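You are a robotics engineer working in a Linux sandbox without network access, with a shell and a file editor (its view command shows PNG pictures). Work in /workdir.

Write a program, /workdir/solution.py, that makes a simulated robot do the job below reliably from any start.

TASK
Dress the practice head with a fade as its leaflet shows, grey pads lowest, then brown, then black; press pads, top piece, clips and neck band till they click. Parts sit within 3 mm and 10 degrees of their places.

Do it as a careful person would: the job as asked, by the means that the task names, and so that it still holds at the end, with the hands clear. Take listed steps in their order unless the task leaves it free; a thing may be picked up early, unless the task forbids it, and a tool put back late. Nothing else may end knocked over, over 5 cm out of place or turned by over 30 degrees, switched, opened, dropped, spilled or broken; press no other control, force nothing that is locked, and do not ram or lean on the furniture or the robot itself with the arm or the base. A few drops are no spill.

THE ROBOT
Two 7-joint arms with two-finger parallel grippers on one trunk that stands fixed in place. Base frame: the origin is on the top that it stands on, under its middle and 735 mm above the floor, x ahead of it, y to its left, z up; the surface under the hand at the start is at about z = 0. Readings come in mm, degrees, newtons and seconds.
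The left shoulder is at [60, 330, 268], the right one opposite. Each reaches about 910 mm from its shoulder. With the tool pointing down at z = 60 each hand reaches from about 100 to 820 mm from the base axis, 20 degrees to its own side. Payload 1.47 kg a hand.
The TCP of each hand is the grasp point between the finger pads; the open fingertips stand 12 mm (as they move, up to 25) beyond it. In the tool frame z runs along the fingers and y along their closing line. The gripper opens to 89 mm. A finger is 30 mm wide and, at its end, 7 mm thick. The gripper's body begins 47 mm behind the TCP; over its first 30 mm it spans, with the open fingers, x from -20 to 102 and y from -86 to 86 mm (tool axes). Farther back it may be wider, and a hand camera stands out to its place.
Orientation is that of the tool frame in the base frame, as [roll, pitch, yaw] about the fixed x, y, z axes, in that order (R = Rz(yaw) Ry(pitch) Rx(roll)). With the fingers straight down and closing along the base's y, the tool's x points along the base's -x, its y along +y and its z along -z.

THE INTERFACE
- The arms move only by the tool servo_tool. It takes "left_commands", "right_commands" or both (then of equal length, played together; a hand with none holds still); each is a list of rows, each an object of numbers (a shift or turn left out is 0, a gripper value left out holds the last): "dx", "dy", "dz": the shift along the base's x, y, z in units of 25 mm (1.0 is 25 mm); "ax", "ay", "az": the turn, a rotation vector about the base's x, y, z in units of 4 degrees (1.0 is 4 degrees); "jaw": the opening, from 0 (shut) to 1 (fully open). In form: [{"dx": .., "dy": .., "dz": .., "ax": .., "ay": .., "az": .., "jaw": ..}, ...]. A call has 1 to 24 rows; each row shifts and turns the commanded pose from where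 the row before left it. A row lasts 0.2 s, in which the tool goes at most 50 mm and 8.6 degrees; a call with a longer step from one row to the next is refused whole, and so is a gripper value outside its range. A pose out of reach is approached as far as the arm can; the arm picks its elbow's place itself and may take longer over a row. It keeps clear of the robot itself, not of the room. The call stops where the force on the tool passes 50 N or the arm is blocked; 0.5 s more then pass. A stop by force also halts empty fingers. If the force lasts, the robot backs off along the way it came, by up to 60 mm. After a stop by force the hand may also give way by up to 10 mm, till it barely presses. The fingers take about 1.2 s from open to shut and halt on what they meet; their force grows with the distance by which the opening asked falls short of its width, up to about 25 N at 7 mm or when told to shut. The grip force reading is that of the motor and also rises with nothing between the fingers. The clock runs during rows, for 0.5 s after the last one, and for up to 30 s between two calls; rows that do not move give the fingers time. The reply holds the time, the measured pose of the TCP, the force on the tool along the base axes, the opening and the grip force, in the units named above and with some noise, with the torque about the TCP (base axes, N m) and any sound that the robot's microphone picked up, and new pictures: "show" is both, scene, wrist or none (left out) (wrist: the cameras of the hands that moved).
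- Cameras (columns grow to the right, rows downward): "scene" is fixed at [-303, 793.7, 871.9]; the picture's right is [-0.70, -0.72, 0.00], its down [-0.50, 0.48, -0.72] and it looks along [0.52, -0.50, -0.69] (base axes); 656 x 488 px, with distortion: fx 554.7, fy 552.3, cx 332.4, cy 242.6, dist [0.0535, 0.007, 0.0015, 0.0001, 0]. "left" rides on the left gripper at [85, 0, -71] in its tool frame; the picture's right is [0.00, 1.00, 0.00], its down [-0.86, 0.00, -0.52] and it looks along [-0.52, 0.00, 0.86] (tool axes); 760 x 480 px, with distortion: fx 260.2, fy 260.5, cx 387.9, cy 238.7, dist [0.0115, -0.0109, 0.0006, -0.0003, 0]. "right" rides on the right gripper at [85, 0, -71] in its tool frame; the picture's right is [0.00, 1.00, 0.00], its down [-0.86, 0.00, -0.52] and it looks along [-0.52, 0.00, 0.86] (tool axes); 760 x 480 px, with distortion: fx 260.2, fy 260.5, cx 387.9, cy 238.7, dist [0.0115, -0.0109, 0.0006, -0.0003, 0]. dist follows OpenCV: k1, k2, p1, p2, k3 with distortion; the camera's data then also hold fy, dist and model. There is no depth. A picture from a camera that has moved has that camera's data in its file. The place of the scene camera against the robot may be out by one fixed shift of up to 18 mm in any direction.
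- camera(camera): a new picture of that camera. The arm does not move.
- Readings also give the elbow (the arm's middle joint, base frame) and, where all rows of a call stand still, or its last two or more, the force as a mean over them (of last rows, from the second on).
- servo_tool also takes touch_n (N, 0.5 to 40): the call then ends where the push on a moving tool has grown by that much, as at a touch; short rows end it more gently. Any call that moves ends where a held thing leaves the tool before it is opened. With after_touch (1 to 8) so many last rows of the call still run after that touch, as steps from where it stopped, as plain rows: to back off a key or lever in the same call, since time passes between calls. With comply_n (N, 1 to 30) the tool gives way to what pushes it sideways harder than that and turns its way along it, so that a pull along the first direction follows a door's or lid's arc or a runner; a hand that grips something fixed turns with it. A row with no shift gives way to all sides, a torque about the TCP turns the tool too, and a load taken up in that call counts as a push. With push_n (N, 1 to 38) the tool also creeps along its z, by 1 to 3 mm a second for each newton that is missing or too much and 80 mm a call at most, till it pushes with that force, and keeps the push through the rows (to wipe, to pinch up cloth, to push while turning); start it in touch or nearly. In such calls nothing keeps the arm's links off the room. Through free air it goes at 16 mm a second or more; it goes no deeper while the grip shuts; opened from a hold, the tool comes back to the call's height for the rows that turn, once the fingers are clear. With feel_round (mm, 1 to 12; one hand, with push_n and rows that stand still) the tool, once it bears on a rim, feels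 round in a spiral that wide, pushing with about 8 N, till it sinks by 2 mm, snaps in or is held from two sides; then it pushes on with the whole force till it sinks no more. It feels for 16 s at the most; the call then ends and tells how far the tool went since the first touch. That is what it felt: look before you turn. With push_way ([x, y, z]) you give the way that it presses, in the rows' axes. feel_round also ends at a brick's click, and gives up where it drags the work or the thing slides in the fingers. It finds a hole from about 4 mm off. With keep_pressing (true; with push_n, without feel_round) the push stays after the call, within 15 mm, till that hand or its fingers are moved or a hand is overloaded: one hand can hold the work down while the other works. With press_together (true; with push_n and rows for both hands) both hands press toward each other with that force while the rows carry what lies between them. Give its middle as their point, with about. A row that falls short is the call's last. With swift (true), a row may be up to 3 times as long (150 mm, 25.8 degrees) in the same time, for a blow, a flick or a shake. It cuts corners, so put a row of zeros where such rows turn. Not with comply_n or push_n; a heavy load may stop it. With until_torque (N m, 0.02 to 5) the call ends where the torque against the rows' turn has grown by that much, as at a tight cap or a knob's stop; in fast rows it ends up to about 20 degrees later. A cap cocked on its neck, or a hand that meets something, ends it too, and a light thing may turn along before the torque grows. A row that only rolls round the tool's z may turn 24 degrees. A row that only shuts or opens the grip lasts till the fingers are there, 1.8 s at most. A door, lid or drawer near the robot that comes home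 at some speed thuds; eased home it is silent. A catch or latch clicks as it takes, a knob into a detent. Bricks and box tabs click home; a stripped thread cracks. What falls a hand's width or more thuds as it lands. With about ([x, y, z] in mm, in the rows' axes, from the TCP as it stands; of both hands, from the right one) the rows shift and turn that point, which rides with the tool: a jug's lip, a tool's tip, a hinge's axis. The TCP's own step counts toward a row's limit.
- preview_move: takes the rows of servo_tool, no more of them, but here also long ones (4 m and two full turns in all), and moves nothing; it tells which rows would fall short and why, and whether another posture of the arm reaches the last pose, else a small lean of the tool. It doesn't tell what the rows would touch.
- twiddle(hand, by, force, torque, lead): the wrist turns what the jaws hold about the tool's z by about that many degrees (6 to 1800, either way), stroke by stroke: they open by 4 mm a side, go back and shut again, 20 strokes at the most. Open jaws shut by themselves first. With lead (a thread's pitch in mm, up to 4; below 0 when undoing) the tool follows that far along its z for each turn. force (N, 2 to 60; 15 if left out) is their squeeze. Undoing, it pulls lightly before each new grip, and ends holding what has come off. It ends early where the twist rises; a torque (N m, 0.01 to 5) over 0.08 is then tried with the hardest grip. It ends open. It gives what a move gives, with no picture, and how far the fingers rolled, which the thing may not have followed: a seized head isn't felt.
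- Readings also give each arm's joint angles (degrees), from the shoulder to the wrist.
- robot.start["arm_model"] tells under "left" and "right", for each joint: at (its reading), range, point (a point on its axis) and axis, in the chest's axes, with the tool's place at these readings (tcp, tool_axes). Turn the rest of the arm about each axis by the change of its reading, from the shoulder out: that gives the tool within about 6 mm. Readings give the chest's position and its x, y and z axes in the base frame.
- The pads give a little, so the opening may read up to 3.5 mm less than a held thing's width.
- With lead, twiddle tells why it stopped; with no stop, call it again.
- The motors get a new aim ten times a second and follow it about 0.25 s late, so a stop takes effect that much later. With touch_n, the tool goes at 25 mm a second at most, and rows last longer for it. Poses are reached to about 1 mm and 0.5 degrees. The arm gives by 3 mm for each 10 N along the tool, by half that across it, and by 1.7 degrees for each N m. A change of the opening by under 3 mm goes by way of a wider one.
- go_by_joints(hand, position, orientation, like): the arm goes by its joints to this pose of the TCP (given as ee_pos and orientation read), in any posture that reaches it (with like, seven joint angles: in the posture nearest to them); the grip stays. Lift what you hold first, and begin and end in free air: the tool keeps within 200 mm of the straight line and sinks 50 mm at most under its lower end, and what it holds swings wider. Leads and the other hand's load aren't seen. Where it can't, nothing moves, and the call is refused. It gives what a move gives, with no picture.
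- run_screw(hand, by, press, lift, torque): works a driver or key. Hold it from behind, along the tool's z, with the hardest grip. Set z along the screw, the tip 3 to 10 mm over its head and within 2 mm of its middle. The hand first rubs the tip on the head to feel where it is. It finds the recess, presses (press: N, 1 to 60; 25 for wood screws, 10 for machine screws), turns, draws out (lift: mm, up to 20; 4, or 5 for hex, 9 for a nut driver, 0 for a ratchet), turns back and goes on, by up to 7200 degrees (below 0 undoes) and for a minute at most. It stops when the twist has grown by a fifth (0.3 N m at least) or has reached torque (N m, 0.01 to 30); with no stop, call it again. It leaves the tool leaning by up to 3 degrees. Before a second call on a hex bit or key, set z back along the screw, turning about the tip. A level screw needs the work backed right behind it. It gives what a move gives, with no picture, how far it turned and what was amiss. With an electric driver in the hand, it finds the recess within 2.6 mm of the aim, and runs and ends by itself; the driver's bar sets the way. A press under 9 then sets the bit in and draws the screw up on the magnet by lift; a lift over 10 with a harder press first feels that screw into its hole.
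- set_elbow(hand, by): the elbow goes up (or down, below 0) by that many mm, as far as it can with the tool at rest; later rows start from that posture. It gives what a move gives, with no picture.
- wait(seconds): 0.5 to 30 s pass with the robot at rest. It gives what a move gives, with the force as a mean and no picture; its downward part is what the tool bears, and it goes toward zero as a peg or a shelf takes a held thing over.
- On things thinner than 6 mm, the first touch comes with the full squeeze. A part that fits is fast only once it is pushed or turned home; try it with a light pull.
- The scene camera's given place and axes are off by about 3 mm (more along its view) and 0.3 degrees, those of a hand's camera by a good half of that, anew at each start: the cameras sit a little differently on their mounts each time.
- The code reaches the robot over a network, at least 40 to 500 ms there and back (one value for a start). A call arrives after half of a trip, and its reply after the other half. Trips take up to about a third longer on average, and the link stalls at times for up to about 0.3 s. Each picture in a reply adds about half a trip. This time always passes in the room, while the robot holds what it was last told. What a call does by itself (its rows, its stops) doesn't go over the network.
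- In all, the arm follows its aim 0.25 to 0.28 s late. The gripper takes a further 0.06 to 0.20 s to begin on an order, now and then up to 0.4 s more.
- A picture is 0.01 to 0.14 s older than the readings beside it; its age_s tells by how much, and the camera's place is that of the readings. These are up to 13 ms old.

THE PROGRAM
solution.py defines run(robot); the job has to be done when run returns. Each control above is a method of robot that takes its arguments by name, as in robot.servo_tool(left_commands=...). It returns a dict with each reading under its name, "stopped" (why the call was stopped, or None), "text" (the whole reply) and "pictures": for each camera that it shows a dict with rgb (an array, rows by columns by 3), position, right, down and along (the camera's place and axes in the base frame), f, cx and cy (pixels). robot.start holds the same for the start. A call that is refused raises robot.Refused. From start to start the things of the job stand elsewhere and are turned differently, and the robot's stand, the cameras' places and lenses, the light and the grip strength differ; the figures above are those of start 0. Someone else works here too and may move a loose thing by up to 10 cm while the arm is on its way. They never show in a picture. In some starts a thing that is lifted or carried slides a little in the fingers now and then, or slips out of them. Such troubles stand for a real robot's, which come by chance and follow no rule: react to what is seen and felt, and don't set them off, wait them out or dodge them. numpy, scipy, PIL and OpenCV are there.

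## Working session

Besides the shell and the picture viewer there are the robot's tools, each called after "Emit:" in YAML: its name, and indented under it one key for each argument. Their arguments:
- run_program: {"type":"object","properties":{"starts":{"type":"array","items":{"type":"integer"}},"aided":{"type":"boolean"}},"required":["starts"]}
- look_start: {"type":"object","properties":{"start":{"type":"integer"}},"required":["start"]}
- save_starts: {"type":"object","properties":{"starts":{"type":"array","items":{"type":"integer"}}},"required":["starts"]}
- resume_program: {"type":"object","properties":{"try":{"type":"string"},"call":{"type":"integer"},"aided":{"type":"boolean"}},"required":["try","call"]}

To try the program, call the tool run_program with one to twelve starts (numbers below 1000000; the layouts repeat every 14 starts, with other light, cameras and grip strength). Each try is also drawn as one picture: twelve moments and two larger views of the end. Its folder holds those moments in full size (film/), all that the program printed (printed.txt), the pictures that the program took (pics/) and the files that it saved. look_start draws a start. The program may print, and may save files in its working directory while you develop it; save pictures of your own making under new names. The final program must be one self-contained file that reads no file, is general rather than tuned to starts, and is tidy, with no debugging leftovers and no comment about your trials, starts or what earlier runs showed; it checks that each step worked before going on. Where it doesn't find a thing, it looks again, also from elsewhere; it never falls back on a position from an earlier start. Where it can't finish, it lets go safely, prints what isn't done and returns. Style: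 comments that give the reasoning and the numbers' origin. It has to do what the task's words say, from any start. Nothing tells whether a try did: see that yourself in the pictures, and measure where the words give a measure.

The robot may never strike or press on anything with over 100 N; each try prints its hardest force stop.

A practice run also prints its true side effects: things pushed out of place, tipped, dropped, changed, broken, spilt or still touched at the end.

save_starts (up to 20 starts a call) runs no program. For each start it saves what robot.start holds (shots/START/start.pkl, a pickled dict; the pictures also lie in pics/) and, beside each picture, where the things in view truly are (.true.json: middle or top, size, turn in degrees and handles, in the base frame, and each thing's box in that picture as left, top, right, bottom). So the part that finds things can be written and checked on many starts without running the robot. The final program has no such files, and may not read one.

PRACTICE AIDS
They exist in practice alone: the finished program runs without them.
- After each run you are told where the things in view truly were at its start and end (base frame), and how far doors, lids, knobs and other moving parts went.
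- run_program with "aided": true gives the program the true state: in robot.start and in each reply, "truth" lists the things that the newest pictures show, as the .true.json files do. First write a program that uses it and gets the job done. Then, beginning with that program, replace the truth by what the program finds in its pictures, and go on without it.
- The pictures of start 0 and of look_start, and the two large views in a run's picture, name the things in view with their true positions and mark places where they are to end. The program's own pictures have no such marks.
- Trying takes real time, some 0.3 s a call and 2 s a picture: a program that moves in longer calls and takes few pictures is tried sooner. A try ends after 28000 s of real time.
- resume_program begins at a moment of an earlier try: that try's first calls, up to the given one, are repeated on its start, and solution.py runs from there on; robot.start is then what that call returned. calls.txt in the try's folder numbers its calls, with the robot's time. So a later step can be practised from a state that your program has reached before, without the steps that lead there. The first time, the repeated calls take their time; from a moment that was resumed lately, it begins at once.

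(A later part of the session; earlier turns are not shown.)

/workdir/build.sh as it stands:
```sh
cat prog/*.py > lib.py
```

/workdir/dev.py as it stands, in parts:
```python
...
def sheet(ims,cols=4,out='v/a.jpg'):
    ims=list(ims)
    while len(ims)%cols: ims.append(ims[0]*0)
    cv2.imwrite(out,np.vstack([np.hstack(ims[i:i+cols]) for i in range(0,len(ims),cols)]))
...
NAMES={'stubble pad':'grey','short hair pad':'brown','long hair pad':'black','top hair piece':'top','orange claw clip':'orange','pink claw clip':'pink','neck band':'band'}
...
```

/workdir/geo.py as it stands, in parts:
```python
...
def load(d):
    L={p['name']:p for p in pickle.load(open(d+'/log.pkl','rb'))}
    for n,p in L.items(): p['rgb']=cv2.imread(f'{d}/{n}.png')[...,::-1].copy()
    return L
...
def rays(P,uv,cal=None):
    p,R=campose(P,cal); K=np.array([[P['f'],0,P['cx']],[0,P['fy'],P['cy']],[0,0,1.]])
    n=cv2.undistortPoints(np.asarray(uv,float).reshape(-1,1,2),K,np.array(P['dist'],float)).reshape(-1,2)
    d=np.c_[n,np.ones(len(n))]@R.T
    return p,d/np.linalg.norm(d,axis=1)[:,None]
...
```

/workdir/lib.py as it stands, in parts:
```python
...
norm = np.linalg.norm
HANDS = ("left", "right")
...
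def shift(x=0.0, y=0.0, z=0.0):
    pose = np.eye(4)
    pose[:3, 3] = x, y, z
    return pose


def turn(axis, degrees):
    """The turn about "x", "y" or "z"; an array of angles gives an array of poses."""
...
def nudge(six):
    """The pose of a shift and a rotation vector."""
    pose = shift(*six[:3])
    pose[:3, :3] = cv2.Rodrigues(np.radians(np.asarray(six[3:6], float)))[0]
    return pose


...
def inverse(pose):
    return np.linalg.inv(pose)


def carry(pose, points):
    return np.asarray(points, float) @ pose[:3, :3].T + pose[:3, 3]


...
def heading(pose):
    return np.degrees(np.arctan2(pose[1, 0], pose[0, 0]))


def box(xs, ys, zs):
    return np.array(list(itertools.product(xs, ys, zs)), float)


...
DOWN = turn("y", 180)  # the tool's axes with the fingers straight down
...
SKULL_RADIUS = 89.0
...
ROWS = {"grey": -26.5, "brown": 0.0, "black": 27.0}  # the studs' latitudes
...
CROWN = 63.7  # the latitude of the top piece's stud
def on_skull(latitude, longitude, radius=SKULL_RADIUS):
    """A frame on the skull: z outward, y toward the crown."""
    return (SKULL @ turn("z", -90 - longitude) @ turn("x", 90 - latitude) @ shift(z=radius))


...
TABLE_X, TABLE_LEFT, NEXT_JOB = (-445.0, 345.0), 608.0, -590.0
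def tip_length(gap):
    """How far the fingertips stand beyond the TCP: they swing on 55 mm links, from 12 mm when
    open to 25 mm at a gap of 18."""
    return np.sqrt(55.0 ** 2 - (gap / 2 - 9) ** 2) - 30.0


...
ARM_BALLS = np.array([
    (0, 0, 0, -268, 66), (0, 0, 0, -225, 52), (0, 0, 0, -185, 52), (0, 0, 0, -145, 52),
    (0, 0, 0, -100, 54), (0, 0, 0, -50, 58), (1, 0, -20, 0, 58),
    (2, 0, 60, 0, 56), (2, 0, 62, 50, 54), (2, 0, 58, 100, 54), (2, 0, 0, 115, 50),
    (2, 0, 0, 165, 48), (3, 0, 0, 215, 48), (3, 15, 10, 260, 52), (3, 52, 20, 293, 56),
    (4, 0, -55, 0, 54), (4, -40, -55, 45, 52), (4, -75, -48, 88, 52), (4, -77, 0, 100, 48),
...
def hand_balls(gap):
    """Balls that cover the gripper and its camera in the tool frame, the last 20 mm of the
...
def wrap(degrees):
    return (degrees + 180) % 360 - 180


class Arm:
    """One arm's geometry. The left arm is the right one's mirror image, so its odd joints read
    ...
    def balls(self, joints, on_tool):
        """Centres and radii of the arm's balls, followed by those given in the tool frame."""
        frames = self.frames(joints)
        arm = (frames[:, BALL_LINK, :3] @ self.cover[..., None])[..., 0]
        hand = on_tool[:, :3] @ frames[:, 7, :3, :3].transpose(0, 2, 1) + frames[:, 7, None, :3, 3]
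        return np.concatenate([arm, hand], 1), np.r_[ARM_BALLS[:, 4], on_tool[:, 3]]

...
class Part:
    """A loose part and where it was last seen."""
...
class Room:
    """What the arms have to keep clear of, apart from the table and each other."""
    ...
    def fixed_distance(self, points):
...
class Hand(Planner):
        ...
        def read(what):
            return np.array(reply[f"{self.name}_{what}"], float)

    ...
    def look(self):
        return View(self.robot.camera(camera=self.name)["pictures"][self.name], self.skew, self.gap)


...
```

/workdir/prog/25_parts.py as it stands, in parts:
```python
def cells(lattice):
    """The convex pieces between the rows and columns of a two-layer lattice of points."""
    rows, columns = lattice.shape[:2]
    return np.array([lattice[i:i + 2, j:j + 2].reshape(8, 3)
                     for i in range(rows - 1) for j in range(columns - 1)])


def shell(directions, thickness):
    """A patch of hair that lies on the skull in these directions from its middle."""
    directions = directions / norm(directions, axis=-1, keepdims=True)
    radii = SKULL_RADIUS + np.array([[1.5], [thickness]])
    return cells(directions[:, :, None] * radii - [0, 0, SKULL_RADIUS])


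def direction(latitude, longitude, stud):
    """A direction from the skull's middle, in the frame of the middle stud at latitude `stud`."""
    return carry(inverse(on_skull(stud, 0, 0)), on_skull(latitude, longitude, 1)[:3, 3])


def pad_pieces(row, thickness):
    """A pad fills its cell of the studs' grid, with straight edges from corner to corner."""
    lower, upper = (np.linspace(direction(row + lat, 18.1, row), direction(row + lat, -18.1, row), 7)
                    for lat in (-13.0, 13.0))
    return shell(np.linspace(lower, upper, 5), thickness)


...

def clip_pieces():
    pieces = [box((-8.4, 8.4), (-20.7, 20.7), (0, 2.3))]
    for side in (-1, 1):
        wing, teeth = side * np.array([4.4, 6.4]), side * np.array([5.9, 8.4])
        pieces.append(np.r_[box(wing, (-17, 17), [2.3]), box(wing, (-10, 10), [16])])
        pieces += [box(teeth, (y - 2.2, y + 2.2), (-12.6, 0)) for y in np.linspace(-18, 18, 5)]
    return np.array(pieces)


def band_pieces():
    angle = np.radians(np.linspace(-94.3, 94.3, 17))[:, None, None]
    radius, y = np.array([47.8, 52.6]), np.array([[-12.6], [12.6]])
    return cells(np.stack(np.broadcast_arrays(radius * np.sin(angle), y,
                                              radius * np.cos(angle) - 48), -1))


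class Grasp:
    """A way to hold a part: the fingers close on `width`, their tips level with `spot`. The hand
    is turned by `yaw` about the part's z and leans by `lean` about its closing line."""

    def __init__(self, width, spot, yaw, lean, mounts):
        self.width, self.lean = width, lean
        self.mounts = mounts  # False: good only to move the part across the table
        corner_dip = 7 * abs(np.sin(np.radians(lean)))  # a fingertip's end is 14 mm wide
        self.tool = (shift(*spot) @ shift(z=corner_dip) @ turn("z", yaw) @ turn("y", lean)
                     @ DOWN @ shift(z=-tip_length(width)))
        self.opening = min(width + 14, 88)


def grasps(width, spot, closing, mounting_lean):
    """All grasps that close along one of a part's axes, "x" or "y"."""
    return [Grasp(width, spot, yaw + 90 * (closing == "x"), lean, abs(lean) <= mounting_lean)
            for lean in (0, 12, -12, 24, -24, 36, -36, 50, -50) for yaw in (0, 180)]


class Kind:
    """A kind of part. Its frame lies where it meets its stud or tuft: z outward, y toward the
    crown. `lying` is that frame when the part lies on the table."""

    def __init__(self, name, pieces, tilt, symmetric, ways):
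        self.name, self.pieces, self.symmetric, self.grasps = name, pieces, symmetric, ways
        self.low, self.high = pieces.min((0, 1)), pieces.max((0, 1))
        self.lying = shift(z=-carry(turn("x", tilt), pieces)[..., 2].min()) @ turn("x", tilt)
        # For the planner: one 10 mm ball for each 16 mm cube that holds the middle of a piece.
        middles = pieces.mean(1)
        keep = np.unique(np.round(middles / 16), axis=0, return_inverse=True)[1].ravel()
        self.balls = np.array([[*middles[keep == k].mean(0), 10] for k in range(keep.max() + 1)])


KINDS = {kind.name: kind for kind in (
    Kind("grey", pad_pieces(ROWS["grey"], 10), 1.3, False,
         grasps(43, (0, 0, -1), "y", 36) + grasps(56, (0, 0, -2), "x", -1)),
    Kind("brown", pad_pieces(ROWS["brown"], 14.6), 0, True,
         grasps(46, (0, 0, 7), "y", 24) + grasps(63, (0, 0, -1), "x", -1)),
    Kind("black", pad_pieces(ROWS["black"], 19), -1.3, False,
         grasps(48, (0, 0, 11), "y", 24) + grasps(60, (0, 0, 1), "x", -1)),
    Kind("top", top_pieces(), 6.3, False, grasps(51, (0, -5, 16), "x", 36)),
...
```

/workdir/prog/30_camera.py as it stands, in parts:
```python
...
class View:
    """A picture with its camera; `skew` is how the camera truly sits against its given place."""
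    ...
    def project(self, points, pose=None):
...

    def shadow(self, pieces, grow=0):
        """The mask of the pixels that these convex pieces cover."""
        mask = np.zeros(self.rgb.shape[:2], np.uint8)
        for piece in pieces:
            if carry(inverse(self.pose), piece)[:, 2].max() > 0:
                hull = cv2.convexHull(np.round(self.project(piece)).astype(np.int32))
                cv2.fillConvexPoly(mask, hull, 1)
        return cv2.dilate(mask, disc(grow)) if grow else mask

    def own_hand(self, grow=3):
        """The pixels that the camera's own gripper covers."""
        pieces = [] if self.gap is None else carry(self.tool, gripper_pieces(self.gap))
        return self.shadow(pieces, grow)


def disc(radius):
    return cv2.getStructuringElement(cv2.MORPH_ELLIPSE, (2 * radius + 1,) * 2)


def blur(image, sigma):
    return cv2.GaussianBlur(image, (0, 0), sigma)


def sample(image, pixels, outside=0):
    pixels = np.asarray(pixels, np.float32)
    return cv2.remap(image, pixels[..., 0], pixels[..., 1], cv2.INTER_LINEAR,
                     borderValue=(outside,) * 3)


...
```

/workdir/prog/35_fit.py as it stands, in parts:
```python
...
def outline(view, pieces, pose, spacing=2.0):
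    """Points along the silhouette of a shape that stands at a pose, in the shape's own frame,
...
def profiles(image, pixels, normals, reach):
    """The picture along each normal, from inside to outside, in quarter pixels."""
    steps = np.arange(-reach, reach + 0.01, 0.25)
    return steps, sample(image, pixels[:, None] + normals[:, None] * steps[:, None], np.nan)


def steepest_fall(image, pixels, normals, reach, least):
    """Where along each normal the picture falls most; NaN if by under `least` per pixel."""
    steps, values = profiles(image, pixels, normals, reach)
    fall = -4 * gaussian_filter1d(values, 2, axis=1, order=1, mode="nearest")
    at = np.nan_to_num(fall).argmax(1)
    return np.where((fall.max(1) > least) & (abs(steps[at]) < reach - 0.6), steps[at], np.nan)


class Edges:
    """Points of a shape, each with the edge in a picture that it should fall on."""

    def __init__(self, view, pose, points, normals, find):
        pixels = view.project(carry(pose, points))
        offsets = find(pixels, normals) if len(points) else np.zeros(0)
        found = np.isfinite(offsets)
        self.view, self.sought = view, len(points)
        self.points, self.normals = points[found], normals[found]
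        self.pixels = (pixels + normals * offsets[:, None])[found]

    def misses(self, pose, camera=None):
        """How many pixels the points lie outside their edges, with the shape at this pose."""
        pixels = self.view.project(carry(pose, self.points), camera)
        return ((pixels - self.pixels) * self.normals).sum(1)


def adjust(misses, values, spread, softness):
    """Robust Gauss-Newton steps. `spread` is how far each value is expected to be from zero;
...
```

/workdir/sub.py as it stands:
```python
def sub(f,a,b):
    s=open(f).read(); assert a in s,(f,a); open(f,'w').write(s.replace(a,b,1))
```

View /workdir/v/a.jpg

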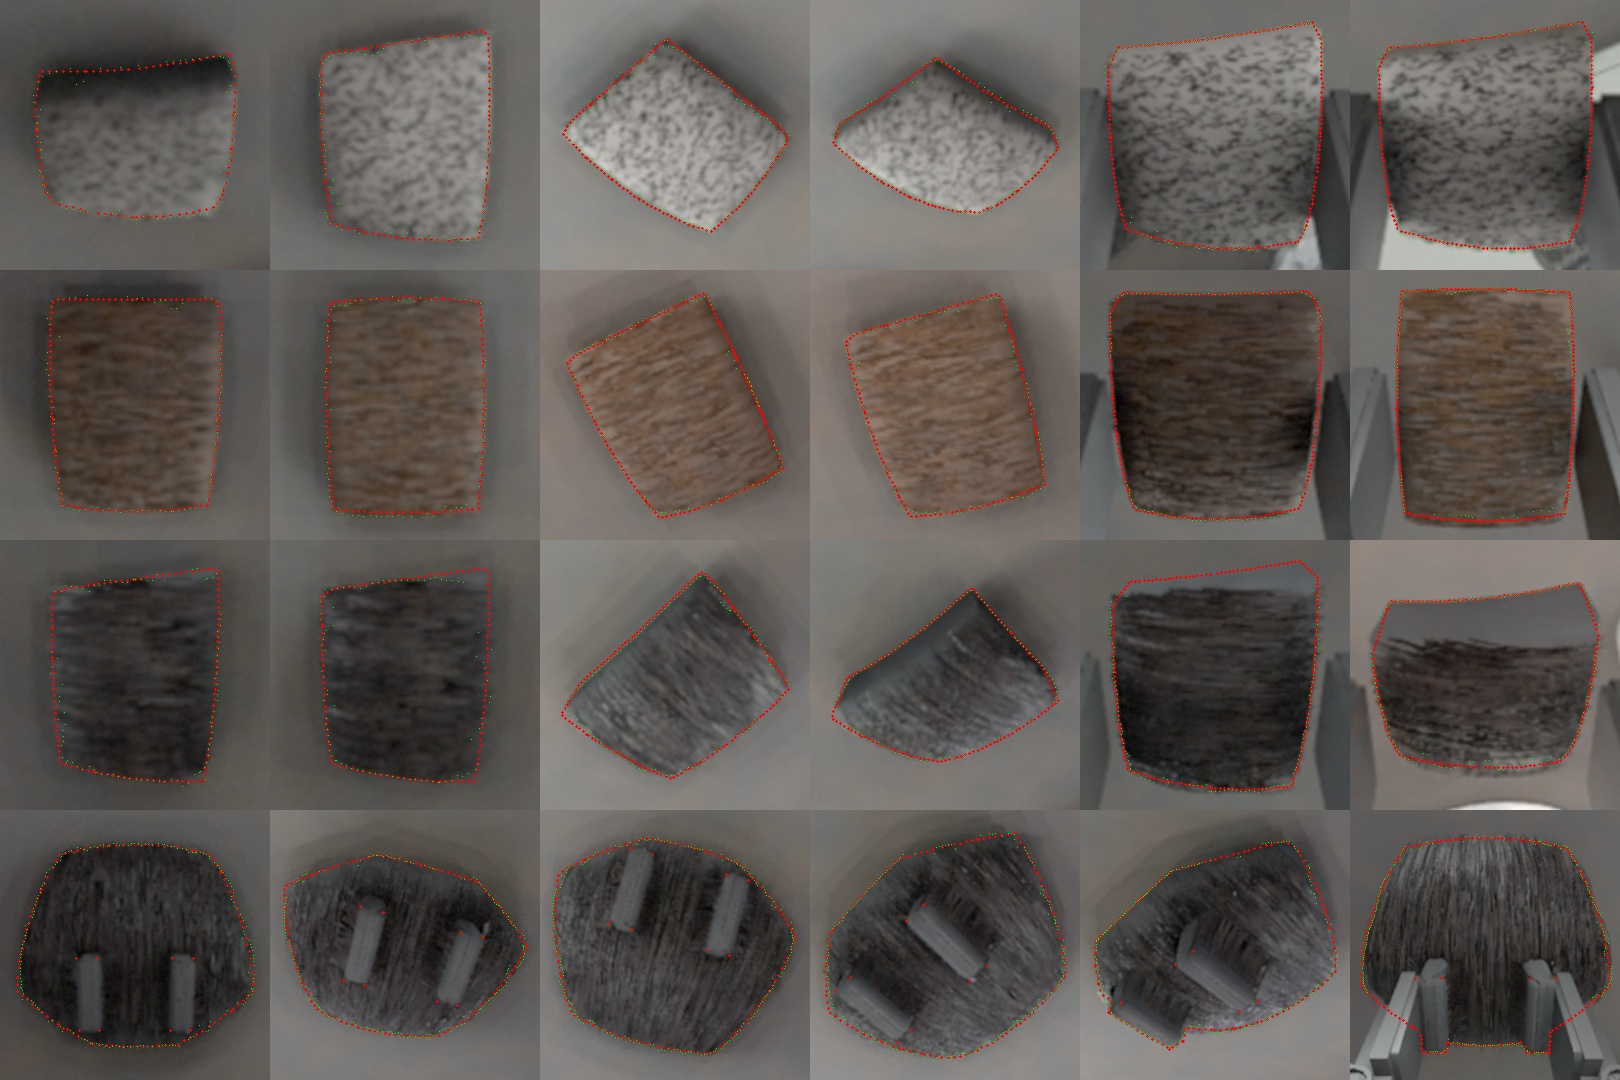

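```bash
cd /workdir && python - <<'E'
from sub import sub
s=open('prog/25_parts.py').read()
i=s.index('def shell'); j=s.index('def direction')
s=s[:i]+'''def shell(directions, thickness, flare):
    """A patch of hair that lies on the skull in these directions from its middle; its top is
    its underside, raised and scaled by `flare`."""
    under = directions / norm(directions, axis=-1, keepdims=True) * 90.5 - [0, 0, SKULL_RADIUS]
    return cells(np.stack([under, under * flare + [0, 0, thickness]], 2))


'''+s[j:]
i=s.index('def pad_pieces'); j=s.index('def clip_pieces')
s=s[:i]+'''def pad_pieces(colour, thickness, flare):
    """A pad fills its cell of the studs' grid, with straight edges from corner to corner."""
    row = ROWS[colour]
    lower, upper = (np.linspace(direction(row + lat, 18, row), direction(row + lat, -18, row), 7)
                    for lat in (-12.5, 12.5))
    return shell(np.linspace(lower, upper, 5), thickness, flare)


TUFTS = {"orange": shift(-20.3, -0.4, 32.7), "pink": shift(20.3, -0.4, 32.7)}  # the clips' places


def top_pieces():
    corners = np.array([direction(42.8, lon, CROWN) for lon in (55.9, 17.9, -17.9, -55.9)])
    back = np.array([np.interp(np.linspace(0, 3, 10), range(4), c) for c in corners.T]).T
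    front = np.linspace([-0.357, 0.592, 0.723], [0.357, 0.592, 0.723], 10)
    tufts = [carry(tuft, box((-4.5, 4.5), (-16, 16), (-22, -1))) for tuft in TUFTS.values()]
    return np.concatenate([shell(np.linspace(back, front, 8), 9.5, (1.11, 1.095, 0.8)), tufts])


'''+s[j:]
i=s.index('class Grasp')
s=s[:i]+'''class Grasp:
    """A way to hold a part: the fingers close on `width`, their tips level with `spot`. The hand
    is turned by `yaw` about the part's z and leans by `lean` about its closing line."""

    def __init__(self, width, spot, yaw, lean, mounts):
        self.width, self.lean = width, lean
        self.mounts = mounts  # False: good only to move the part across the table
        # A leaning finger holds with its lower corner, so that is brought nearer to the spot.
        pivot = np.clip(0.4 * lean, -9, 9)
        dip = (15 - abs(pivot)) * abs(np.sin(np.radians(lean)))
        self.tool = (shift(*spot) @ shift(z=dip) @ turn("z", yaw) @ turn("y", lean)
                     @ shift(x=-pivot) @ DOWN @ shift(z=-tip_length(width)))
        self.opening = min(width + 14, 88)


def grasps(width, spot, closing, mounting_lean=-1):
    """All grasps that close along one of a part's axes, "x" or "y"."""
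    return [Grasp(width, spot, yaw + 90 * (closing == "x"), lean, abs(lean) <= mounting_lean)
            for lean in (0, 12, -12, 24, -24, 36, -36, 50, -50) for yaw in (0, 180)]


class Kind:
    """A kind of part. Its frame lies where it meets its stud or tuft: z outward, y toward the
    crown. `lying` is that frame when the part lies on the table."""

    def __init__(self, name, pieces, lying, symmetric, ways):
        self.name, self.pieces, self.lying = name, pieces, lying
        self.symmetric, self.grasps = symmetric, ways
        self.low, self.high = pieces.min((0, 1)), pieces.max((0, 1))
        # For the planner: one 10 mm ball for each 16 mm cube that holds the middle of a piece.
        middles = pieces.mean(1)
        cube = np.unique(np.round(middles / 16), axis=0, return_inverse=True)[1].ravel()
        self.balls = np.array([[*middles[cube == k].mean(0), 10] for k in range(cube.max() + 1)])


# Pads are held across their rows, where at most the thinner row below is in the fingers' way:
# the tips stay just above that row's top. Likewise the band's tips stay above the neck.
KINDS = {kind.name: kind for kind in (
    Kind("grey", pad_pieces("grey", 9.3, (1.03, 1.025, 1.35)), shift(z=4.5) @ turn("x", 1.3), False,
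         grasps(43, (0, -2, -1), "y", 36) + grasps(58, (0, 2, -1.5), "x")),
    Kind("brown", pad_pieces("brown", 13.2, (1.08, 1.07, 1.1)), shift(z=5.2), True,
         grasps(47, (0, 0, 7.5), "y", 12) + grasps(47, (0, 0, 0), "y") + grasps(63, (0, 0, -1), "x")),
    Kind("black", pad_pieces("black", 15.3, (1.145, 1.065, 1.05)), shift(z=4.5) @ turn("x", -1.3), False,
         grasps(49, (0, 2, 11.5), "y", 12) + grasps(49, (0, 2, 1), "y") + grasps(62, (0, -2, 0), "x")),
    Kind("top", top_pieces(), shift(z=17.3) @ turn("x", 6.4), False, grasps(50, (0, 0, 17), "x", 36)),
    *(Kind(name, clip_pieces(), shift(z=12.8), True,
           grasps(17, (0, 0, -5), "x", 36) + grasps(42, (0, 0, -6), "y")) for name in TUFTS),
    Kind("band", band_pieces(), shift(z=52), True,
         grasps(26, (0, 0, 0.5), "y", 12) + grasps(26, (0, 0, -8), "y")))}
NECK = on_skull(0, 0, 48.5) @ shift(y=-108.3)  # the band's place
'''
open('prog/25_parts.py','w').write(s)
sub('prog/30_camera.py','    def shadow(','''    def rays(self, pixels):
        """The unit directions in which these pixels look."""
        flat = (np.asarray(pixels, float).reshape(-1, 1, 2) - self.middle) / self.focal
        flat = cv2.undistortPoints(flat, np.eye(3), self.dist)[:, 0]
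        ways = np.c_[flat, np.ones(len(flat))] @ self.pose[:3, :3].T
        return ways / norm(ways, axis=1, keepdims=True)

    def at_height(self, pixel, height):
        way = self.rays(pixel)[0]
        return self.place + way * (height - self.place[2]) / way[2]

    def shadow(''')
sub('prog/35_fit.py','class Edges','''def outermost_edge(slope, pixels, normals, reach):
    """Where along each normal the outermost sharp edge lies. Hair is full of edges and the table
    has none; a shadow's border is told apart by being as steep 2 px farther out."""
    steps, values = profiles(slope, pixels, normals, reach + 1.5)
    values = gaussian_filter1d(values, 1.5, axis=1, mode="nearest")
    here = values[:, 1:-8]
    jump = here - values[:, 9:]
    peak = ((here >= values[:, :-9]) & (here > values[:, 2:-7])
            & (jump > np.maximum(0.03, 0.3 * jump.max(1, keepdims=True))))
    return np.where(peak.any(1), np.where(peak, steps[1:-8], -np.inf).max(1), np.nan)


class Edges''')
E
cat > prog/75_table.py <<'E'


# --------------------------------------------------------------------------- finding the parts

def ramp(values, low, high):
    return np.clip((values - low) / (high - low), 0, 1)


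def weighted_blur(image, weight, sigma):
    """Blur that takes in only the weighted pixels, from four times as far where there are none."""
    weight = weight.astype(np.float32)[..., None]
    both = np.concatenate([image * weight, weight], -1)
    both = blur(both, sigma) + 0.02 * blur(both, 4 * sigma) + 1e-4 * both.mean((0, 1))
    return both[..., :-1] / (both[..., -1:] + 1e-12)


def tones(view):
    """Log lightness, warmth (red over blue) and rose (both over green): a change of the light
    only adds a constant to each."""
    return np.log(view.rgb + 12) @ np.float32([[1 / 3, 1, 0.5], [1 / 3, 0, -1], [1 / 3, -1, 0.5]])


def table_in(view, room):
    """The mask of the pixels that see our stretch of the table past the fixtures and the arms."""
    height, width = view.rgb.shape[:2]
    pixels = np.stack(np.meshgrid(np.arange(1.5, width, 4), np.arange(1.5, height, 4)), -1)
    ways = view.rays(pixels)
    length = view.place[2] / np.maximum(-ways[:, 2], 0.05)
    x, y, _ = carry(inverse(room.head), view.place + ways * length[:, None]).T
    free = ((ways[:, 2] < -0.3) & (x > TABLE_X[0] + 6) & (x < TABLE_X[1] - 6)
            & (y > NEXT_JOB) & (y < TABLE_LEFT - 6))
    ways, length = ways[free], length[free]
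    centres, radii = view.arms[:, :3] - view.place, view.arms[:, 3] + 5
    along = ways @ centres.T
    hit = ((along > 0) & ((centres ** 2).sum(1) - along ** 2 < radii ** 2)).any(1)
    gone = np.full(len(ways), 20.0)
    for _ in range(40):  # each ray advances by as much as is surely empty
        going = np.flatnonzero(~hit & (gone < length))
        gaps = room.fixed_distance(view.place + ways[going] * gone[going, None])
        hit[going] = gaps < 2
        gone[going] += np.maximum(gaps, 6)
    free[free] = ~hit
    mask = cv2.resize(free.reshape(pixels.shape[:2]).astype(np.float32), (width, height))
    return (mask > 0.9) & (view.own_hand() == 0)


def fit_outline(view, kind, pose, frame, spread, usable, reaches=(5, 3.5, 2.5, 2.5)):
    """Move a part till its outline lies on the picture's edges. `spread` is how far it may shift
    and turn in the axes of `frame`. Gives the pose and the share of the outline that fits."""
    tone = blur(tones(view), 0.5)
    if kind.name in COLOURS:
        colour = view.rgb @ np.float32(COLOURS[kind.name]) / np.median(view.rgb)

        def find(pixels, normals):
            return steepest_fall(colour, pixels, normals, reach, 0.03)
    else:
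        slope = norm(np.gradient(tone * np.float32([1, 0.7, 1]), axis=(0, 1)), axis=(0, 3))

        def find(pixels, normals):
            return outermost_edge(slope, pixels, normals, reach)

    def moved(trial):
        return frame @ nudge(trial) @ inverse(frame) @ pose

    values = np.zeros(6)
    for reach in reaches:
        points, normals = outline(view, kind.pieces, moved(values))
        pixels = view.project(carry(moved(values), points))
        shown = sample(usable.astype(np.float32), (pixels + 2 * normals)[None])[0] > 0.99
        if shown.sum() < 8:
            return pose, 0.0
        edges = Edges(view, moved(values), points[shown], normals[shown], find)
        values = adjust(lambda trial: edges.misses(moved(trial)), values, spread, reach / 4)
    return moved(values), np.exp(-edges.misses(moved(values)) ** 2 / 2).sum() / edges.sought


COLOURS = {"orange": (1, 0, -1), "pink": (1, -1, 0), "band": (-1, 0, 1)}  # what sets them off
ON_TABLE = np.array([20, 20, 0, 0, 0, 30.0])  # how a part that lies on the table may move


class Sight:
    """What one picture shows of the loose parts."""

    def __init__(self, view, room):
        self.view, self.open = view, table_in(view, room)
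        tone = tones(view)
        # Fine contrast: about 0.003 on the bare table and over 0.025 on any hair.
        busy = blur(abs(blur(tone[..., 0], 0.6) - blur(tone[..., 0], 1.6)), 1.2)
        bare = self.open & (cv2.dilate(busy, disc(3)) < 0.012)
        if bare.any():  # the band and the clips are smooth too, but coloured
            bare &= abs(blur(tone[..., 1], 1.5) - np.median(tone[bare, 1])) < 0.17
        table = cv2.resize(weighted_blur(tone[2::4, 2::4], bare[2::4, 2::4], 4), busy.shape[::-1])
        _, warm, rose = np.moveaxis(blur(tone, 0.7) - table, -1, 0)
        pink, band = ramp(rose, 0.15, 0.35), ramp(-warm, 0.17, 0.3)
        orange = ramp(warm, 0.5, 0.7) * (1 - pink)
        rough = cv2.erode(cv2.dilate(ramp(busy, 0.01, 0.02), disc(2)), disc(4))
        rough = rough * (1 - cv2.dilate(np.max([pink, band, orange], 0), disc(2))) * self.open
        # Against the table, grey hair is 0.15 lighter, black 0.75 darker and brown 0.3 warmer.
        light, warm, _ = np.moveaxis(weighted_blur(tone - table, rough, 2.5), -1, 0)
        brown, dark = ramp(warm, 0.08, 0.18), ramp(-light, 0.15, 0.35)
        black = rough * (1 - brown) * dark
        self.likeness = {"grey": rough * (1 - brown) * (1 - dark), "brown": rough * brown,
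                         "black": black, "top": black, "orange": orange, "pink": pink, "band": band}

    def shows(self, part):
        """False if the part's place is in plain view and it isn't there."""
        covered = self.view.shadow(carry(part.pose, part.kind.pieces)) > 0
        seen = covered & self.open
        return seen.sum() < 30 + 0.5 * covered.sum() or self.likeness[part.kind.name][seen].mean() > 0.4

    def parts(self, kind):
        """The parts of this kind in the picture."""
        like, found = self.likeness[kind.name] * self.open, []
        rest = (blur(like, 1.0) > 0.5).astype(np.uint8)
        footprint = np.prod((kind.high - kind.low)[:2])
        for _ in range(8):
            count, labels, stats, middles = cv2.connectedComponentsWithStats(rest)
            places = [self.view.at_height(middle, 10) for middle in middles[1:]]
            areas = [n * (norm(place - self.view.place) / self.view.focal[0]) ** 2
                     for n, place in zip(stats[1:, 4], places)]
            if count == 1 or max(areas) < 0.2 * footprint:
                break
            blob = 1 + int(np.argmax(areas))
            part = self.match(kind, like, middles[blob], stats[blob, 2:4].max() // 2)
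            covered = self.view.shadow(carry(part.pose, kind.pieces), 3) > 0
            if part.overlap > 0.5 and rest[covered].any():
                found.append(part)
                rest[covered] = 0
            else:
                rest[labels == blob] = 0
        return found

    def match(self, kind, like, pixel, play):
        """The part near a pixel whose silhouette overlaps best with its likeness."""
        view, best = self.view, (-1, None)
        middle = carry(kind.lying, kind.pieces.mean((0, 1)))
        place = view.at_height(pixel, middle[2])
        size = norm(kind.high - kind.low) * view.focal[0] / carry(inverse(view.pose), place)[2]
        half = int(min(0.75 * size, 200)) + 6
        corner = np.round(pixel) - half

        def window(image):
            move = np.c_[np.eye(2), play - corner]
            return cv2.warpAffine(image.astype(np.float32), move, (2 * (half + play),) * 2)

        like, counted = window(like), 0.3 + 0.7 * window(self.open)
        for yaw in range(0, 180 if kind.symmetric else 360, 12):
            pose = shift(*place) @ turn("z", yaw) @ shift(*-middle) @ kind.lying
            stamp = np.zeros((2 * half,) * 2, np.float32)
            for piece in np.round(view.project(carry(pose, kind.pieces)) - corner).astype(np.int32):
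                cv2.fillConvexPoly(stamp, cv2.convexHull(piece), 1)
            ring = cv2.dilate(stamp, disc(2 + half // 10)) - stamp
            inside, area, outside = (cv2.matchTemplate(image, mask, cv2.TM_CCORR) for image, mask
                                     in ((like, stamp), (counted, stamp), (like, ring)))
            _, overlap, _, at = cv2.minMaxLoc(inside / (area + 1.5 * outside + 1))
            if overlap > best[0]:
                best = (overlap, shift(*view.at_height(pixel + at - play, middle[2]) - place) @ pose)
        # The outline then settles the pose, and which end is the wide one.
        frame = shift(*best[1][:2, 3])
        ends = [best[1]] + [shift(*carry(best[1] @ inverse(kind.lying), middle))
                            @ turn("z", heading(best[1]) + 180) @ shift(*-middle) @ kind.lying] * (
                                kind.name in ("grey", "black"))
        fits = [fit_outline(view, kind, pose, frame, ON_TABLE, self.open) for pose in ends] if best[0] > 0.5 else [(best[1], 0)]
        part = Part(kind, max(fits, key=lambda fit: fit[1])[0])
        part.overlap, part.fit = best[0], max(fit[1] for fit in fits)
        part.lead = part.fit - min(fit[1] for fit in fits) if len(fits) > 1 else 1
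        return part
E
sh build.sh; cat >> dev.py <<'E'
CENTRE={'grey':(0,-1.9,2.4),'brown':(0,0,4.6),'black':(0,1.9,7),'top':(0,17.4,4.6),'orange':(0,0,1.7),'pink':(0,0,1.7),'band':(0,0,-23.6)}
def truth_part(t):
    k=KINDS[NAMES[t['name']]]; p=turn('z',t['yaw'])@k.lying; c=carry(p,CENTRE[k.name])
    return Part(k,shift(t['centre'][0]-c[0],t['centre'][1]-c[1])@p)
def arms_of(s,gap=88):
    out=[]
    for h in HANDS:
        a=Arm(s,h); c,r=a.balls(np.array(s[h+'_joint angles'])*a.sign,hand_balls(gap)); out.append(np.c_[c[0],r])
    return out
def err(p,truth):
    T=[truth_part(t) for t in truth if NAMES.get(t['name'])==p.kind.name]
    if not T: return np.full(3,999.)
    t=min(T,key=lambda t:norm(t.pose[:3,3]-p.pose[:3,3])); e=carry(inverse(t.pose),p.pose[:3,3]); a=wrap(heading(p.pose)-heading(t.pose))
    if p.kind.symmetric: a=wrap(2*a)/2
    return np.r_[e[:2],a]
E
cat > t_det.py <<'E'
from dev import *
import sys
H=pickle.load(open('heads.pkl','rb')); LF=pickle.load(open('leaflets.pkl','rb')); ims=[]; E={}
for k in map(int,sys.argv[1:]):
    s=pickle.load(open(f'shots/{k}/start.pkl','rb')); room=Room(); room.head=H[k][0]; room.leaflet=LF[k]; A=arms_of(s); got=set()
    for i,h in enumerate(HANDS):
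        v=View(s['pictures'][h],gap=88); v.arms=np.r_[A[i][:len(ARM_BALLS)-3],A[1-i]]; t=time.time(); S=Sight(v,room); t1=time.time()-t
        im=(255*(v.rgb[...,::-1]/255)**.7*(.45+.55*S.open[...,None])).astype(np.uint8).copy()
        for kind in KINDS.values():
            for p in S.parts(kind):
                e=err(p,H[k][1]); bad=norm(e[:2])>9 or abs(e[2])>12
                if bad: print(k,h,kind.name,p.pose[:2,3].round(),e.round(),'ov %.2f fit %.2f lead %.2f d %d'%(p.overlap,p.fit,p.lead,norm(p.pose[:3,3]-v.place)))
                else: E.setdefault(kind.name,[]).append([p.overlap,p.fit,p.lead,norm(e[:2]),abs(e[2])])
                c,_=cv2.findContours(v.shadow(carry(p.pose,kind.pieces),1),cv2.RETR_LIST,cv2.CHAIN_APPROX_NONE); cv2.drawContours(im,c,-1,(0,0,255) if bad else (0,255,0),1)
        ims.append(im[:330])
print(t1,time.time()-t)
for n,e in E.items(): print(n,len(e),np.percentile(e,10,axis=0),np.median(e,0))
sheet(ims[:6],2)
E
python t_det.py 0 1 2 3 4 5 6 7 8 9 10 11 12 13
```

```text
0 left black [472. 340.] [  40.  157. -150.] ov 0.58 fit 0.41 lead 0.08 d 519
0 left black [472. 340.] [  40.  156. -154.] ov 0.58 fit 0.40 lead 0.10 d 518
0 right brown [262. 245.] [  6.   9. -86.] ov 0.53 fit 0.76 lead 1.00 d 513
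0 right black [512. 385.] [-15. 182.  56.] ov 0.67 fit 0.70 lead 0.06 d 626
0 right black [493. 402.] [-25. 159.  74.] ov 0.66 fit 0.65 lead 0.06 d 630
1 left grey [ -9. 318.] [ -44. -224.   77.] ov 0.66 fit 0.53 lead 0.10 d 667
1 left grey [499. 158.] [ -85.   91. -104.] ov 0.57 fit 0.93 lead 0.00 d 933
1 left brown [315. 331.] [-2.  9. -2.] ov 0.53 fit 0.60 lead 1.00 d 738
1 left black [284. 144.] [-6. -7.  1.] ov 0.74 fit 0.83 lead 0.18 d 843
1 left black [454. 592.] [ 27. 155. -64.] ov 0.61 fit 0.56 lead 0.09 d 719
1 left black [245. 832.] [-4. -9. -1.] ov 0.72 fit 0.64 lead 0.08 d 595
1 left black [328. 709.] [   1.  -15. -158.] ov 0.71 fit 0.59 lead 0.05 d 628
1 left black [456. 539.] [ 69. 187. 143.] ov 0.58 fit 0.64 lead 0.06 d 732
1 left top [266. 128.] [ 391. -253.  -26.] ov 0.50 fit 0.20 lead 1.00 d 840
1 left top [432. 557.] [ -7. -23.  -1.] ov 0.72 fit 0.40 lead 1.00 d 703
1 right band [141. 153.] [-11.  -1.  -3.] ov 0.64 fit 0.67 lead 1.00 d 430
2 left grey [ 86. 160.] [ 1. -1. 13.] ov 0.79 fit 0.55 lead 0.09 d 544
2 left grey [386. 422.] [  1.  -5. 179.] ov 0.78 fit 0.71 lead 0.02 d 576
2 left grey [489. 237.] [203. -67. 144.] ov 0.58 fit 0.41 lead 0.04 d 605
2 left black [452. 197.] [-54. 127. -56.] ov 0.63 fit 0.44 lead 0.10 d 592
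2 left black [439. 265.] [-120.  101.  -84.] ov 0.60 fit 0.59 lead 0.01 d 580
2 left orange [502. 102.] [ -2.   5. -19.] ov 0.70 fit 0.56 lead 1.00 d 630
2 right grey [ 410. -175.] [  -0.   -3. -176.] ov 0.77 fit 0.68 lead 0.02 d 614
2 right grey [484. 229.] [205. -76. 107.] ov 0.58 fit 0.57 lead 0.06 d 653
2 right black [450. 234.] [-91. 118. 104.] ov 0.58 fit 0.43 lead 0.01 d 642
2 right black [270. 336.] [ -0.   4. 179.] ov 0.79 fit 0.62 lead 0.04 d 651
2 right black [446. 237.] [-92. 113. -61.] ov 0.59 fit 0.50 lead 0.05 d 642
2 right black [318. 165.] [  2.   1. 175.] ov 0.79 fit 0.49 lead 0.03 d 589
2 right black [449. 234.] [-91. 117. 106.] ov 0.59 fit 0.46 lead 0.02 d 642
2 right black [453. 241.] [-99. 119. -85.] ov 0.59 fit 0.47 lead 0.02 d 646
2 right black [452. 241.] [-98. 118. -89.] ov 0.59 fit 0.45 lead 0.05 d 645
2 right top [459. 229.] [  3.  17. 162.] ov 0.73 fit 0.48 lead 1.00 d 632
3 left black [527. 188.] [117. 107. 103.] ov 0.55 fit 0.48 lead 0.05 d 682
3 left black [527. 188.] [117. 107. 103.] ov 0.56 fit 0.49 lead 0.02 d 682
3 left black [527. 188.] [117. 106. 102.] ov 0.55 fit 0.48 lead 0.02 d 682
3 left black [393. 275.] [  0.  -2. -69.] ov 0.67 fit 0.44 lead 0.00 d 610
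3 left top [516. 230.] [-9.  6. 45.] ov 0.70 fit 0.38 lead 1.00 d 648
3 right brown [369. 181.] [ 0. -9. -0.] ov 0.80 fit 0.39 lead 1.00 d 488
3 right black [511. 254.] [ 49. 108.  77.] ov 0.57 fit 0.61 lead 0.09 d 569
3 right black [323. 381.] [  -6.   -1. -173.] ov 0.76 fit 0.57 lead 0.02 d 567
3 right black [511. 254.] [ 49. 107.  79.] ov 0.56 fit 0.59 lead 0.11 d 568
4 left black [483.  98.] [-126.   62.  144.] ov 0.61 fit 0.51 lead 0.04 d 600
4 left black [479. 164.] [-174.   18.  112.] ov 0.56 fit 0.68 lead 0.06 d 586
4 left black [477. 105.] [-128.   53. -120.] ov 0.54 fit 0.47 lead 0.09 d 595
4 right black [473. 101.] [-122.   52.  -37.] ov 0.57 fit 0.57 lead 0.11 d 615
4 right black [503. 154.] [-182.   43.   78.] ov 0.55 fit 0.57 lead 0.12 d 642
4 right black [480. 168.] [-178.   16.  104.] ov 0.55 fit 0.41 lead 0.04 d 637
4 right black [472. 165.] [-171.   12. -179.] ov 0.51 fit 0.60 lead 0.07 d 633
4 right top [492. 127.] [  8.  22. 146.] ov 0.80 fit 0.54 lead 1.00 d 618
5 left black [545. -10.] [151. 151. 156.] ov 0.51 fit 0.50 lead 0.15 d 618
5 left black [545. -10.] [151. 151. 158.] ov 0.51 fit 0.49 lead 0.06 d 618
5 left black [546.  -9.] [150. 152. 158.] ov 0.51 fit 0.49 lead 0.15 d 619
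5 left top [581. -21.] [  -8.   19. -143.] ov 0.75 fit 0.48 lead 1.00 d 626
5 right black [586.  -3.] [ 152.  193. -132.] ov 0.69 fit 0.79 lead 0.00 d 773
5 right top [373.  79.] [-101. -190.   23.] ov 0.50 fit 0.32 lead 1.00 d 738
6 left black [504. 307.] [-17. 142.  35.] ov 0.57 fit 0.49 lead 0.11 d 568
6 left black [ 247. -172.] [  6.  -7. 100.] ov 0.83 fit 0.65 lead 0.04 d 773
6 left black [502. 305.] [-15. 140. 130.] ov 0.57 fit 0.57 lead 0.05 d 568
6 left black [500. 244.] [ 41. 115.  73.] ov 0.57 fit 0.55 lead 0.15 d 584
6 left black [505. 312.] [ -20.  145. -139.] ov 0.56 fit 0.45 lead 0.04 d 568
6 right black [507. 315.] [-22. 148.  42.] ov 0.58 fit 0.47 lead 0.03 d 671
6 right black [494. 256.] [ 27. 114. -21.] ov 0.55 fit 0.49 lead 0.01 d 640
6 right black [493. 252.] [  30.  112. -102.] ov 0.54 fit 0.52 lead 0.08 d 638
6 right black [494. 253.] [  30.  113. -105.] ov 0.53 fit 0.51 lead 0.03 d 639
7 left grey [271.  85.] [   3.   -4. -180.] ov 0.83 fit 0.70 lead 0.02 d 452
7 left grey [348. -31.] [  3.  -3. 178.] ov 0.80 fit 0.60 lead 0.02 d 470
7 left black [ 222. -409.] [ -8.  -1. 179.] ov 0.75 fit 0.58 lead 0.05 d 641
7 left black [488. -65.] [110. 141. -47.] ov 0.59 fit 0.47 lead 0.06 d 529
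7 left black [481. -72.] [118. 136. 124.] ov 0.58 fit 0.53 lead 0.08 d 527
7 left black [492. -65.] [109. 146. -15.] ov 0.57 fit 0.39 lead 0.02 d 531
7 left black [494. -58.] [101. 145.  22.] ov 0.56 fit 0.44 lead 0.04 d 530
7 right black [240. 228.] [  -2.    1. -180.] ov 0.80 fit 0.54 lead 0.03 d 721
7 right black [ 217. -427.] [11.  1. 96.] ov 0.70 fit 0.43 lead 0.07 d 592
8 left grey [ 322. -454.] [-2. -3. 14.] ov 0.68 fit 0.45 lead 0.01 d 870
8 left black [498. 163.] [ 38. 140. -30.] ov 0.55 fit 0.48 lead 0.09 d 579
8 left black [497. 164.] [ 37. 139. -30.] ov 0.55 fit 0.47 lead 0.11 d 579
8 right black [470. 224.] [-23. 112. -70.] ov 0.57 fit 0.44 lead 0.04 d 625
8 right black [467. 219.] [-18. 109. 114.] ov 0.57 fit 0.45 lead 0.13 d 621
8 right black [466. 219.] [-18. 108. 113.] ov 0.56 fit 0.42 lead 0.11 d 621
8 right black [466. 219.] [-18. 108. 113.] ov 0.56 fit 0.40 lead 0.07 d 621
8 right black [465. 219.] [-18. 107. 110.] ov 0.57 fit 0.38 lead 0.05 d 621
9 left grey [512. 220.] [  80. -111.  -80.] ov 0.52 fit 0.49 lead 0.11 d 561
9 left black [482. 253.] [ 62. 135.  45.] ov 0.62 fit 0.51 lead 0.24 d 544
9 left black [473. 187.] [121. 105.  70.] ov 0.62 fit 0.56 lead 0.05 d 544
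9 left black [483. 247.] [ 68. 135. -39.] ov 0.59 fit 0.47 lead 0.09 d 545
9 right grey [ 537. -170.] [-32. 262. -77.] ov 0.59 fit 0.68 lead 0.07 d 653
9 right black [474. 191.] [118. 107.  73.] ov 0.55 fit 0.62 lead 0.06 d 632
9 right black [491. 252.] [  66.  144. -137.] ov 0.53 fit 0.62 lead 0.05 d 659
9 right black [483. 256.] [ 60. 138.  35.] ov 0.54 fit 0.48 lead 0.04 d 657
9 right black [478. 256.] [ 59. 133. 109.] ov 0.53 fit 0.55 lead 0.10 d 656
10 left grey [ 167. -136.] [  2.  -6. 180.] ov 0.73 fit 0.69 lead 0.06 d 613
10 left black [481. 232.] [-150.  147.   93.] ov 0.56 fit 0.49 lead 0.07 d 573
10 left black [458. 169.] [-83. 148.  19.] ov 0.54 fit 0.37 lead 0.05 d 560
10 left black [ 287. -191.] [  -2.   -4. -168.] ov 0.74 fit 0.61 lead 0.13 d 631
10 left black [469. 171.] [ -88.  158. -135.] ov 0.53 fit 0.44 lead 0.19 d 564
10 left black [510. 201.] [-132.  185. -162.] ov 0.52 fit 0.52 lead 0.12 d 581
10 right black [505. 206.] [-134.  179.   24.] ov 0.62 fit 0.50 lead 0.01 d 680
10 right black [508. 201.] [-131.  183. -157.] ov 0.63 fit 0.49 lead 0.01 d 678
11 left grey [ 193. -468.] [ -6.  -8. -98.] ov 0.75 fit 0.59 lead 0.02 d 919
11 left black [502.  83.] [-139.  260.  -32.] ov 0.53 fit 0.45 lead 0.09 d 656
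11 left black [469. 136.] [ 49. 263.   8.] ov 0.51 fit 0.60 lead 0.10 d 630
11 right black [508.  89.] [-147.  264. -110.] ov 0.55 fit 0.51 lead 0.00 d 628
11 right black [508.  89.] [-147.  265. -112.] ov 0.55 fit 0.51 lead 0.03 d 629
12 left grey [435. 349.] [  -2.   -5. -180.] ov 0.85 fit 0.77 lead 0.00 d 552
12 left black [495. 171.] [-180.  110.   69.] ov 0.55 fit 0.43 lead 0.01 d 574
12 left black [504. 240.] [ 20. 234. -93.] ov 0.56 fit 0.46 lead 0.03 d 574
12 left black [496. 175.] [-185.  109. -111.] ov 0.54 fit 0.48 lead 0.10 d 574
12 left black [496. 175.] [-185.  109. -110.] ov 0.53 fit 0.45 lead 0.13 d 574
12 right brown [ 114. -107.] [ 5. -5. 15.] ov 0.53 fit 0.49 lead 1.00 d 579
12 right black [493. 240.] [ 23. 224. -86.] ov 0.53 fit 0.57 lead 0.08 d 676
12 right black [493. 238.] [ 25. 224. 105.] ov 0.53 fit 0.49 lead 0.00 d 676
12 right top [505. 212.] [  -4.   18. -148.] ov 0.78 fit 0.48 lead 1.00 d 660
13 left black [473. 180.] [-13. 109.  54.] ov 0.57 fit 0.52 lead 0.01 d 604
13 left black [483. 182.] [-16. 118. -45.] ov 0.57 fit 0.44 lead 0.04 d 607
13 left black [ 250. -191.] [-7. -2. 80.] ov 0.81 fit 0.61 lead 0.15 d 817
13 left black [465. 242.] [-71.  89. 179.] ov 0.55 fit 0.59 lead 0.10 d 577
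13 left black [506. 195.] [-34. 138. -32.] ov 0.53 fit 0.50 lead 0.02 d 609
13 left black [507. 230.] [-68. 132.  25.] ov 0.53 fit 0.54 lead 0.08 d 596
13 right grey [ 520. -326.] [ -21.  447. -140.] ov 0.59 fit 0.70 lead 0.08 d 688
13 right black [467. 248.] [-78.  90. -75.] ov 0.55 fit 0.57 lead 0.06 d 573
13 right top [474. 204.] [11.  4. 66.] ov 0.82 fit 0.66 lead 1.00 d 552
0.10390138626098633 1.9815168380737305
grey 57 [0.74 0.62 0.03 1.35 0.12] [0.8  0.73 0.13 2.92 1.44]
brown 55 [0.69 0.4  1.   1.22 0.25] [0.83 0.58 1.   3.27 1.75]
black 63 [0.71 0.51 0.05 0.81 0.16] [0.75 0.65 0.13 2.72 1.06]
top 18 [0.7  0.61 1.   0.93 0.37] [0.81 0.73 1.   2.28 1.28]
pink 17 [0.73 0.78 1.   1.74 0.06] [0.8  0.89 1.   2.43 0.52]
orange 12 [0.62 0.77 1.   1.65 0.19] [0.73 0.86 1.   2.67 0.55]
band 20 [0.67 0.89 1.   0.92 0.03] [0.82 0.93 1.   2.74 0.31]
```

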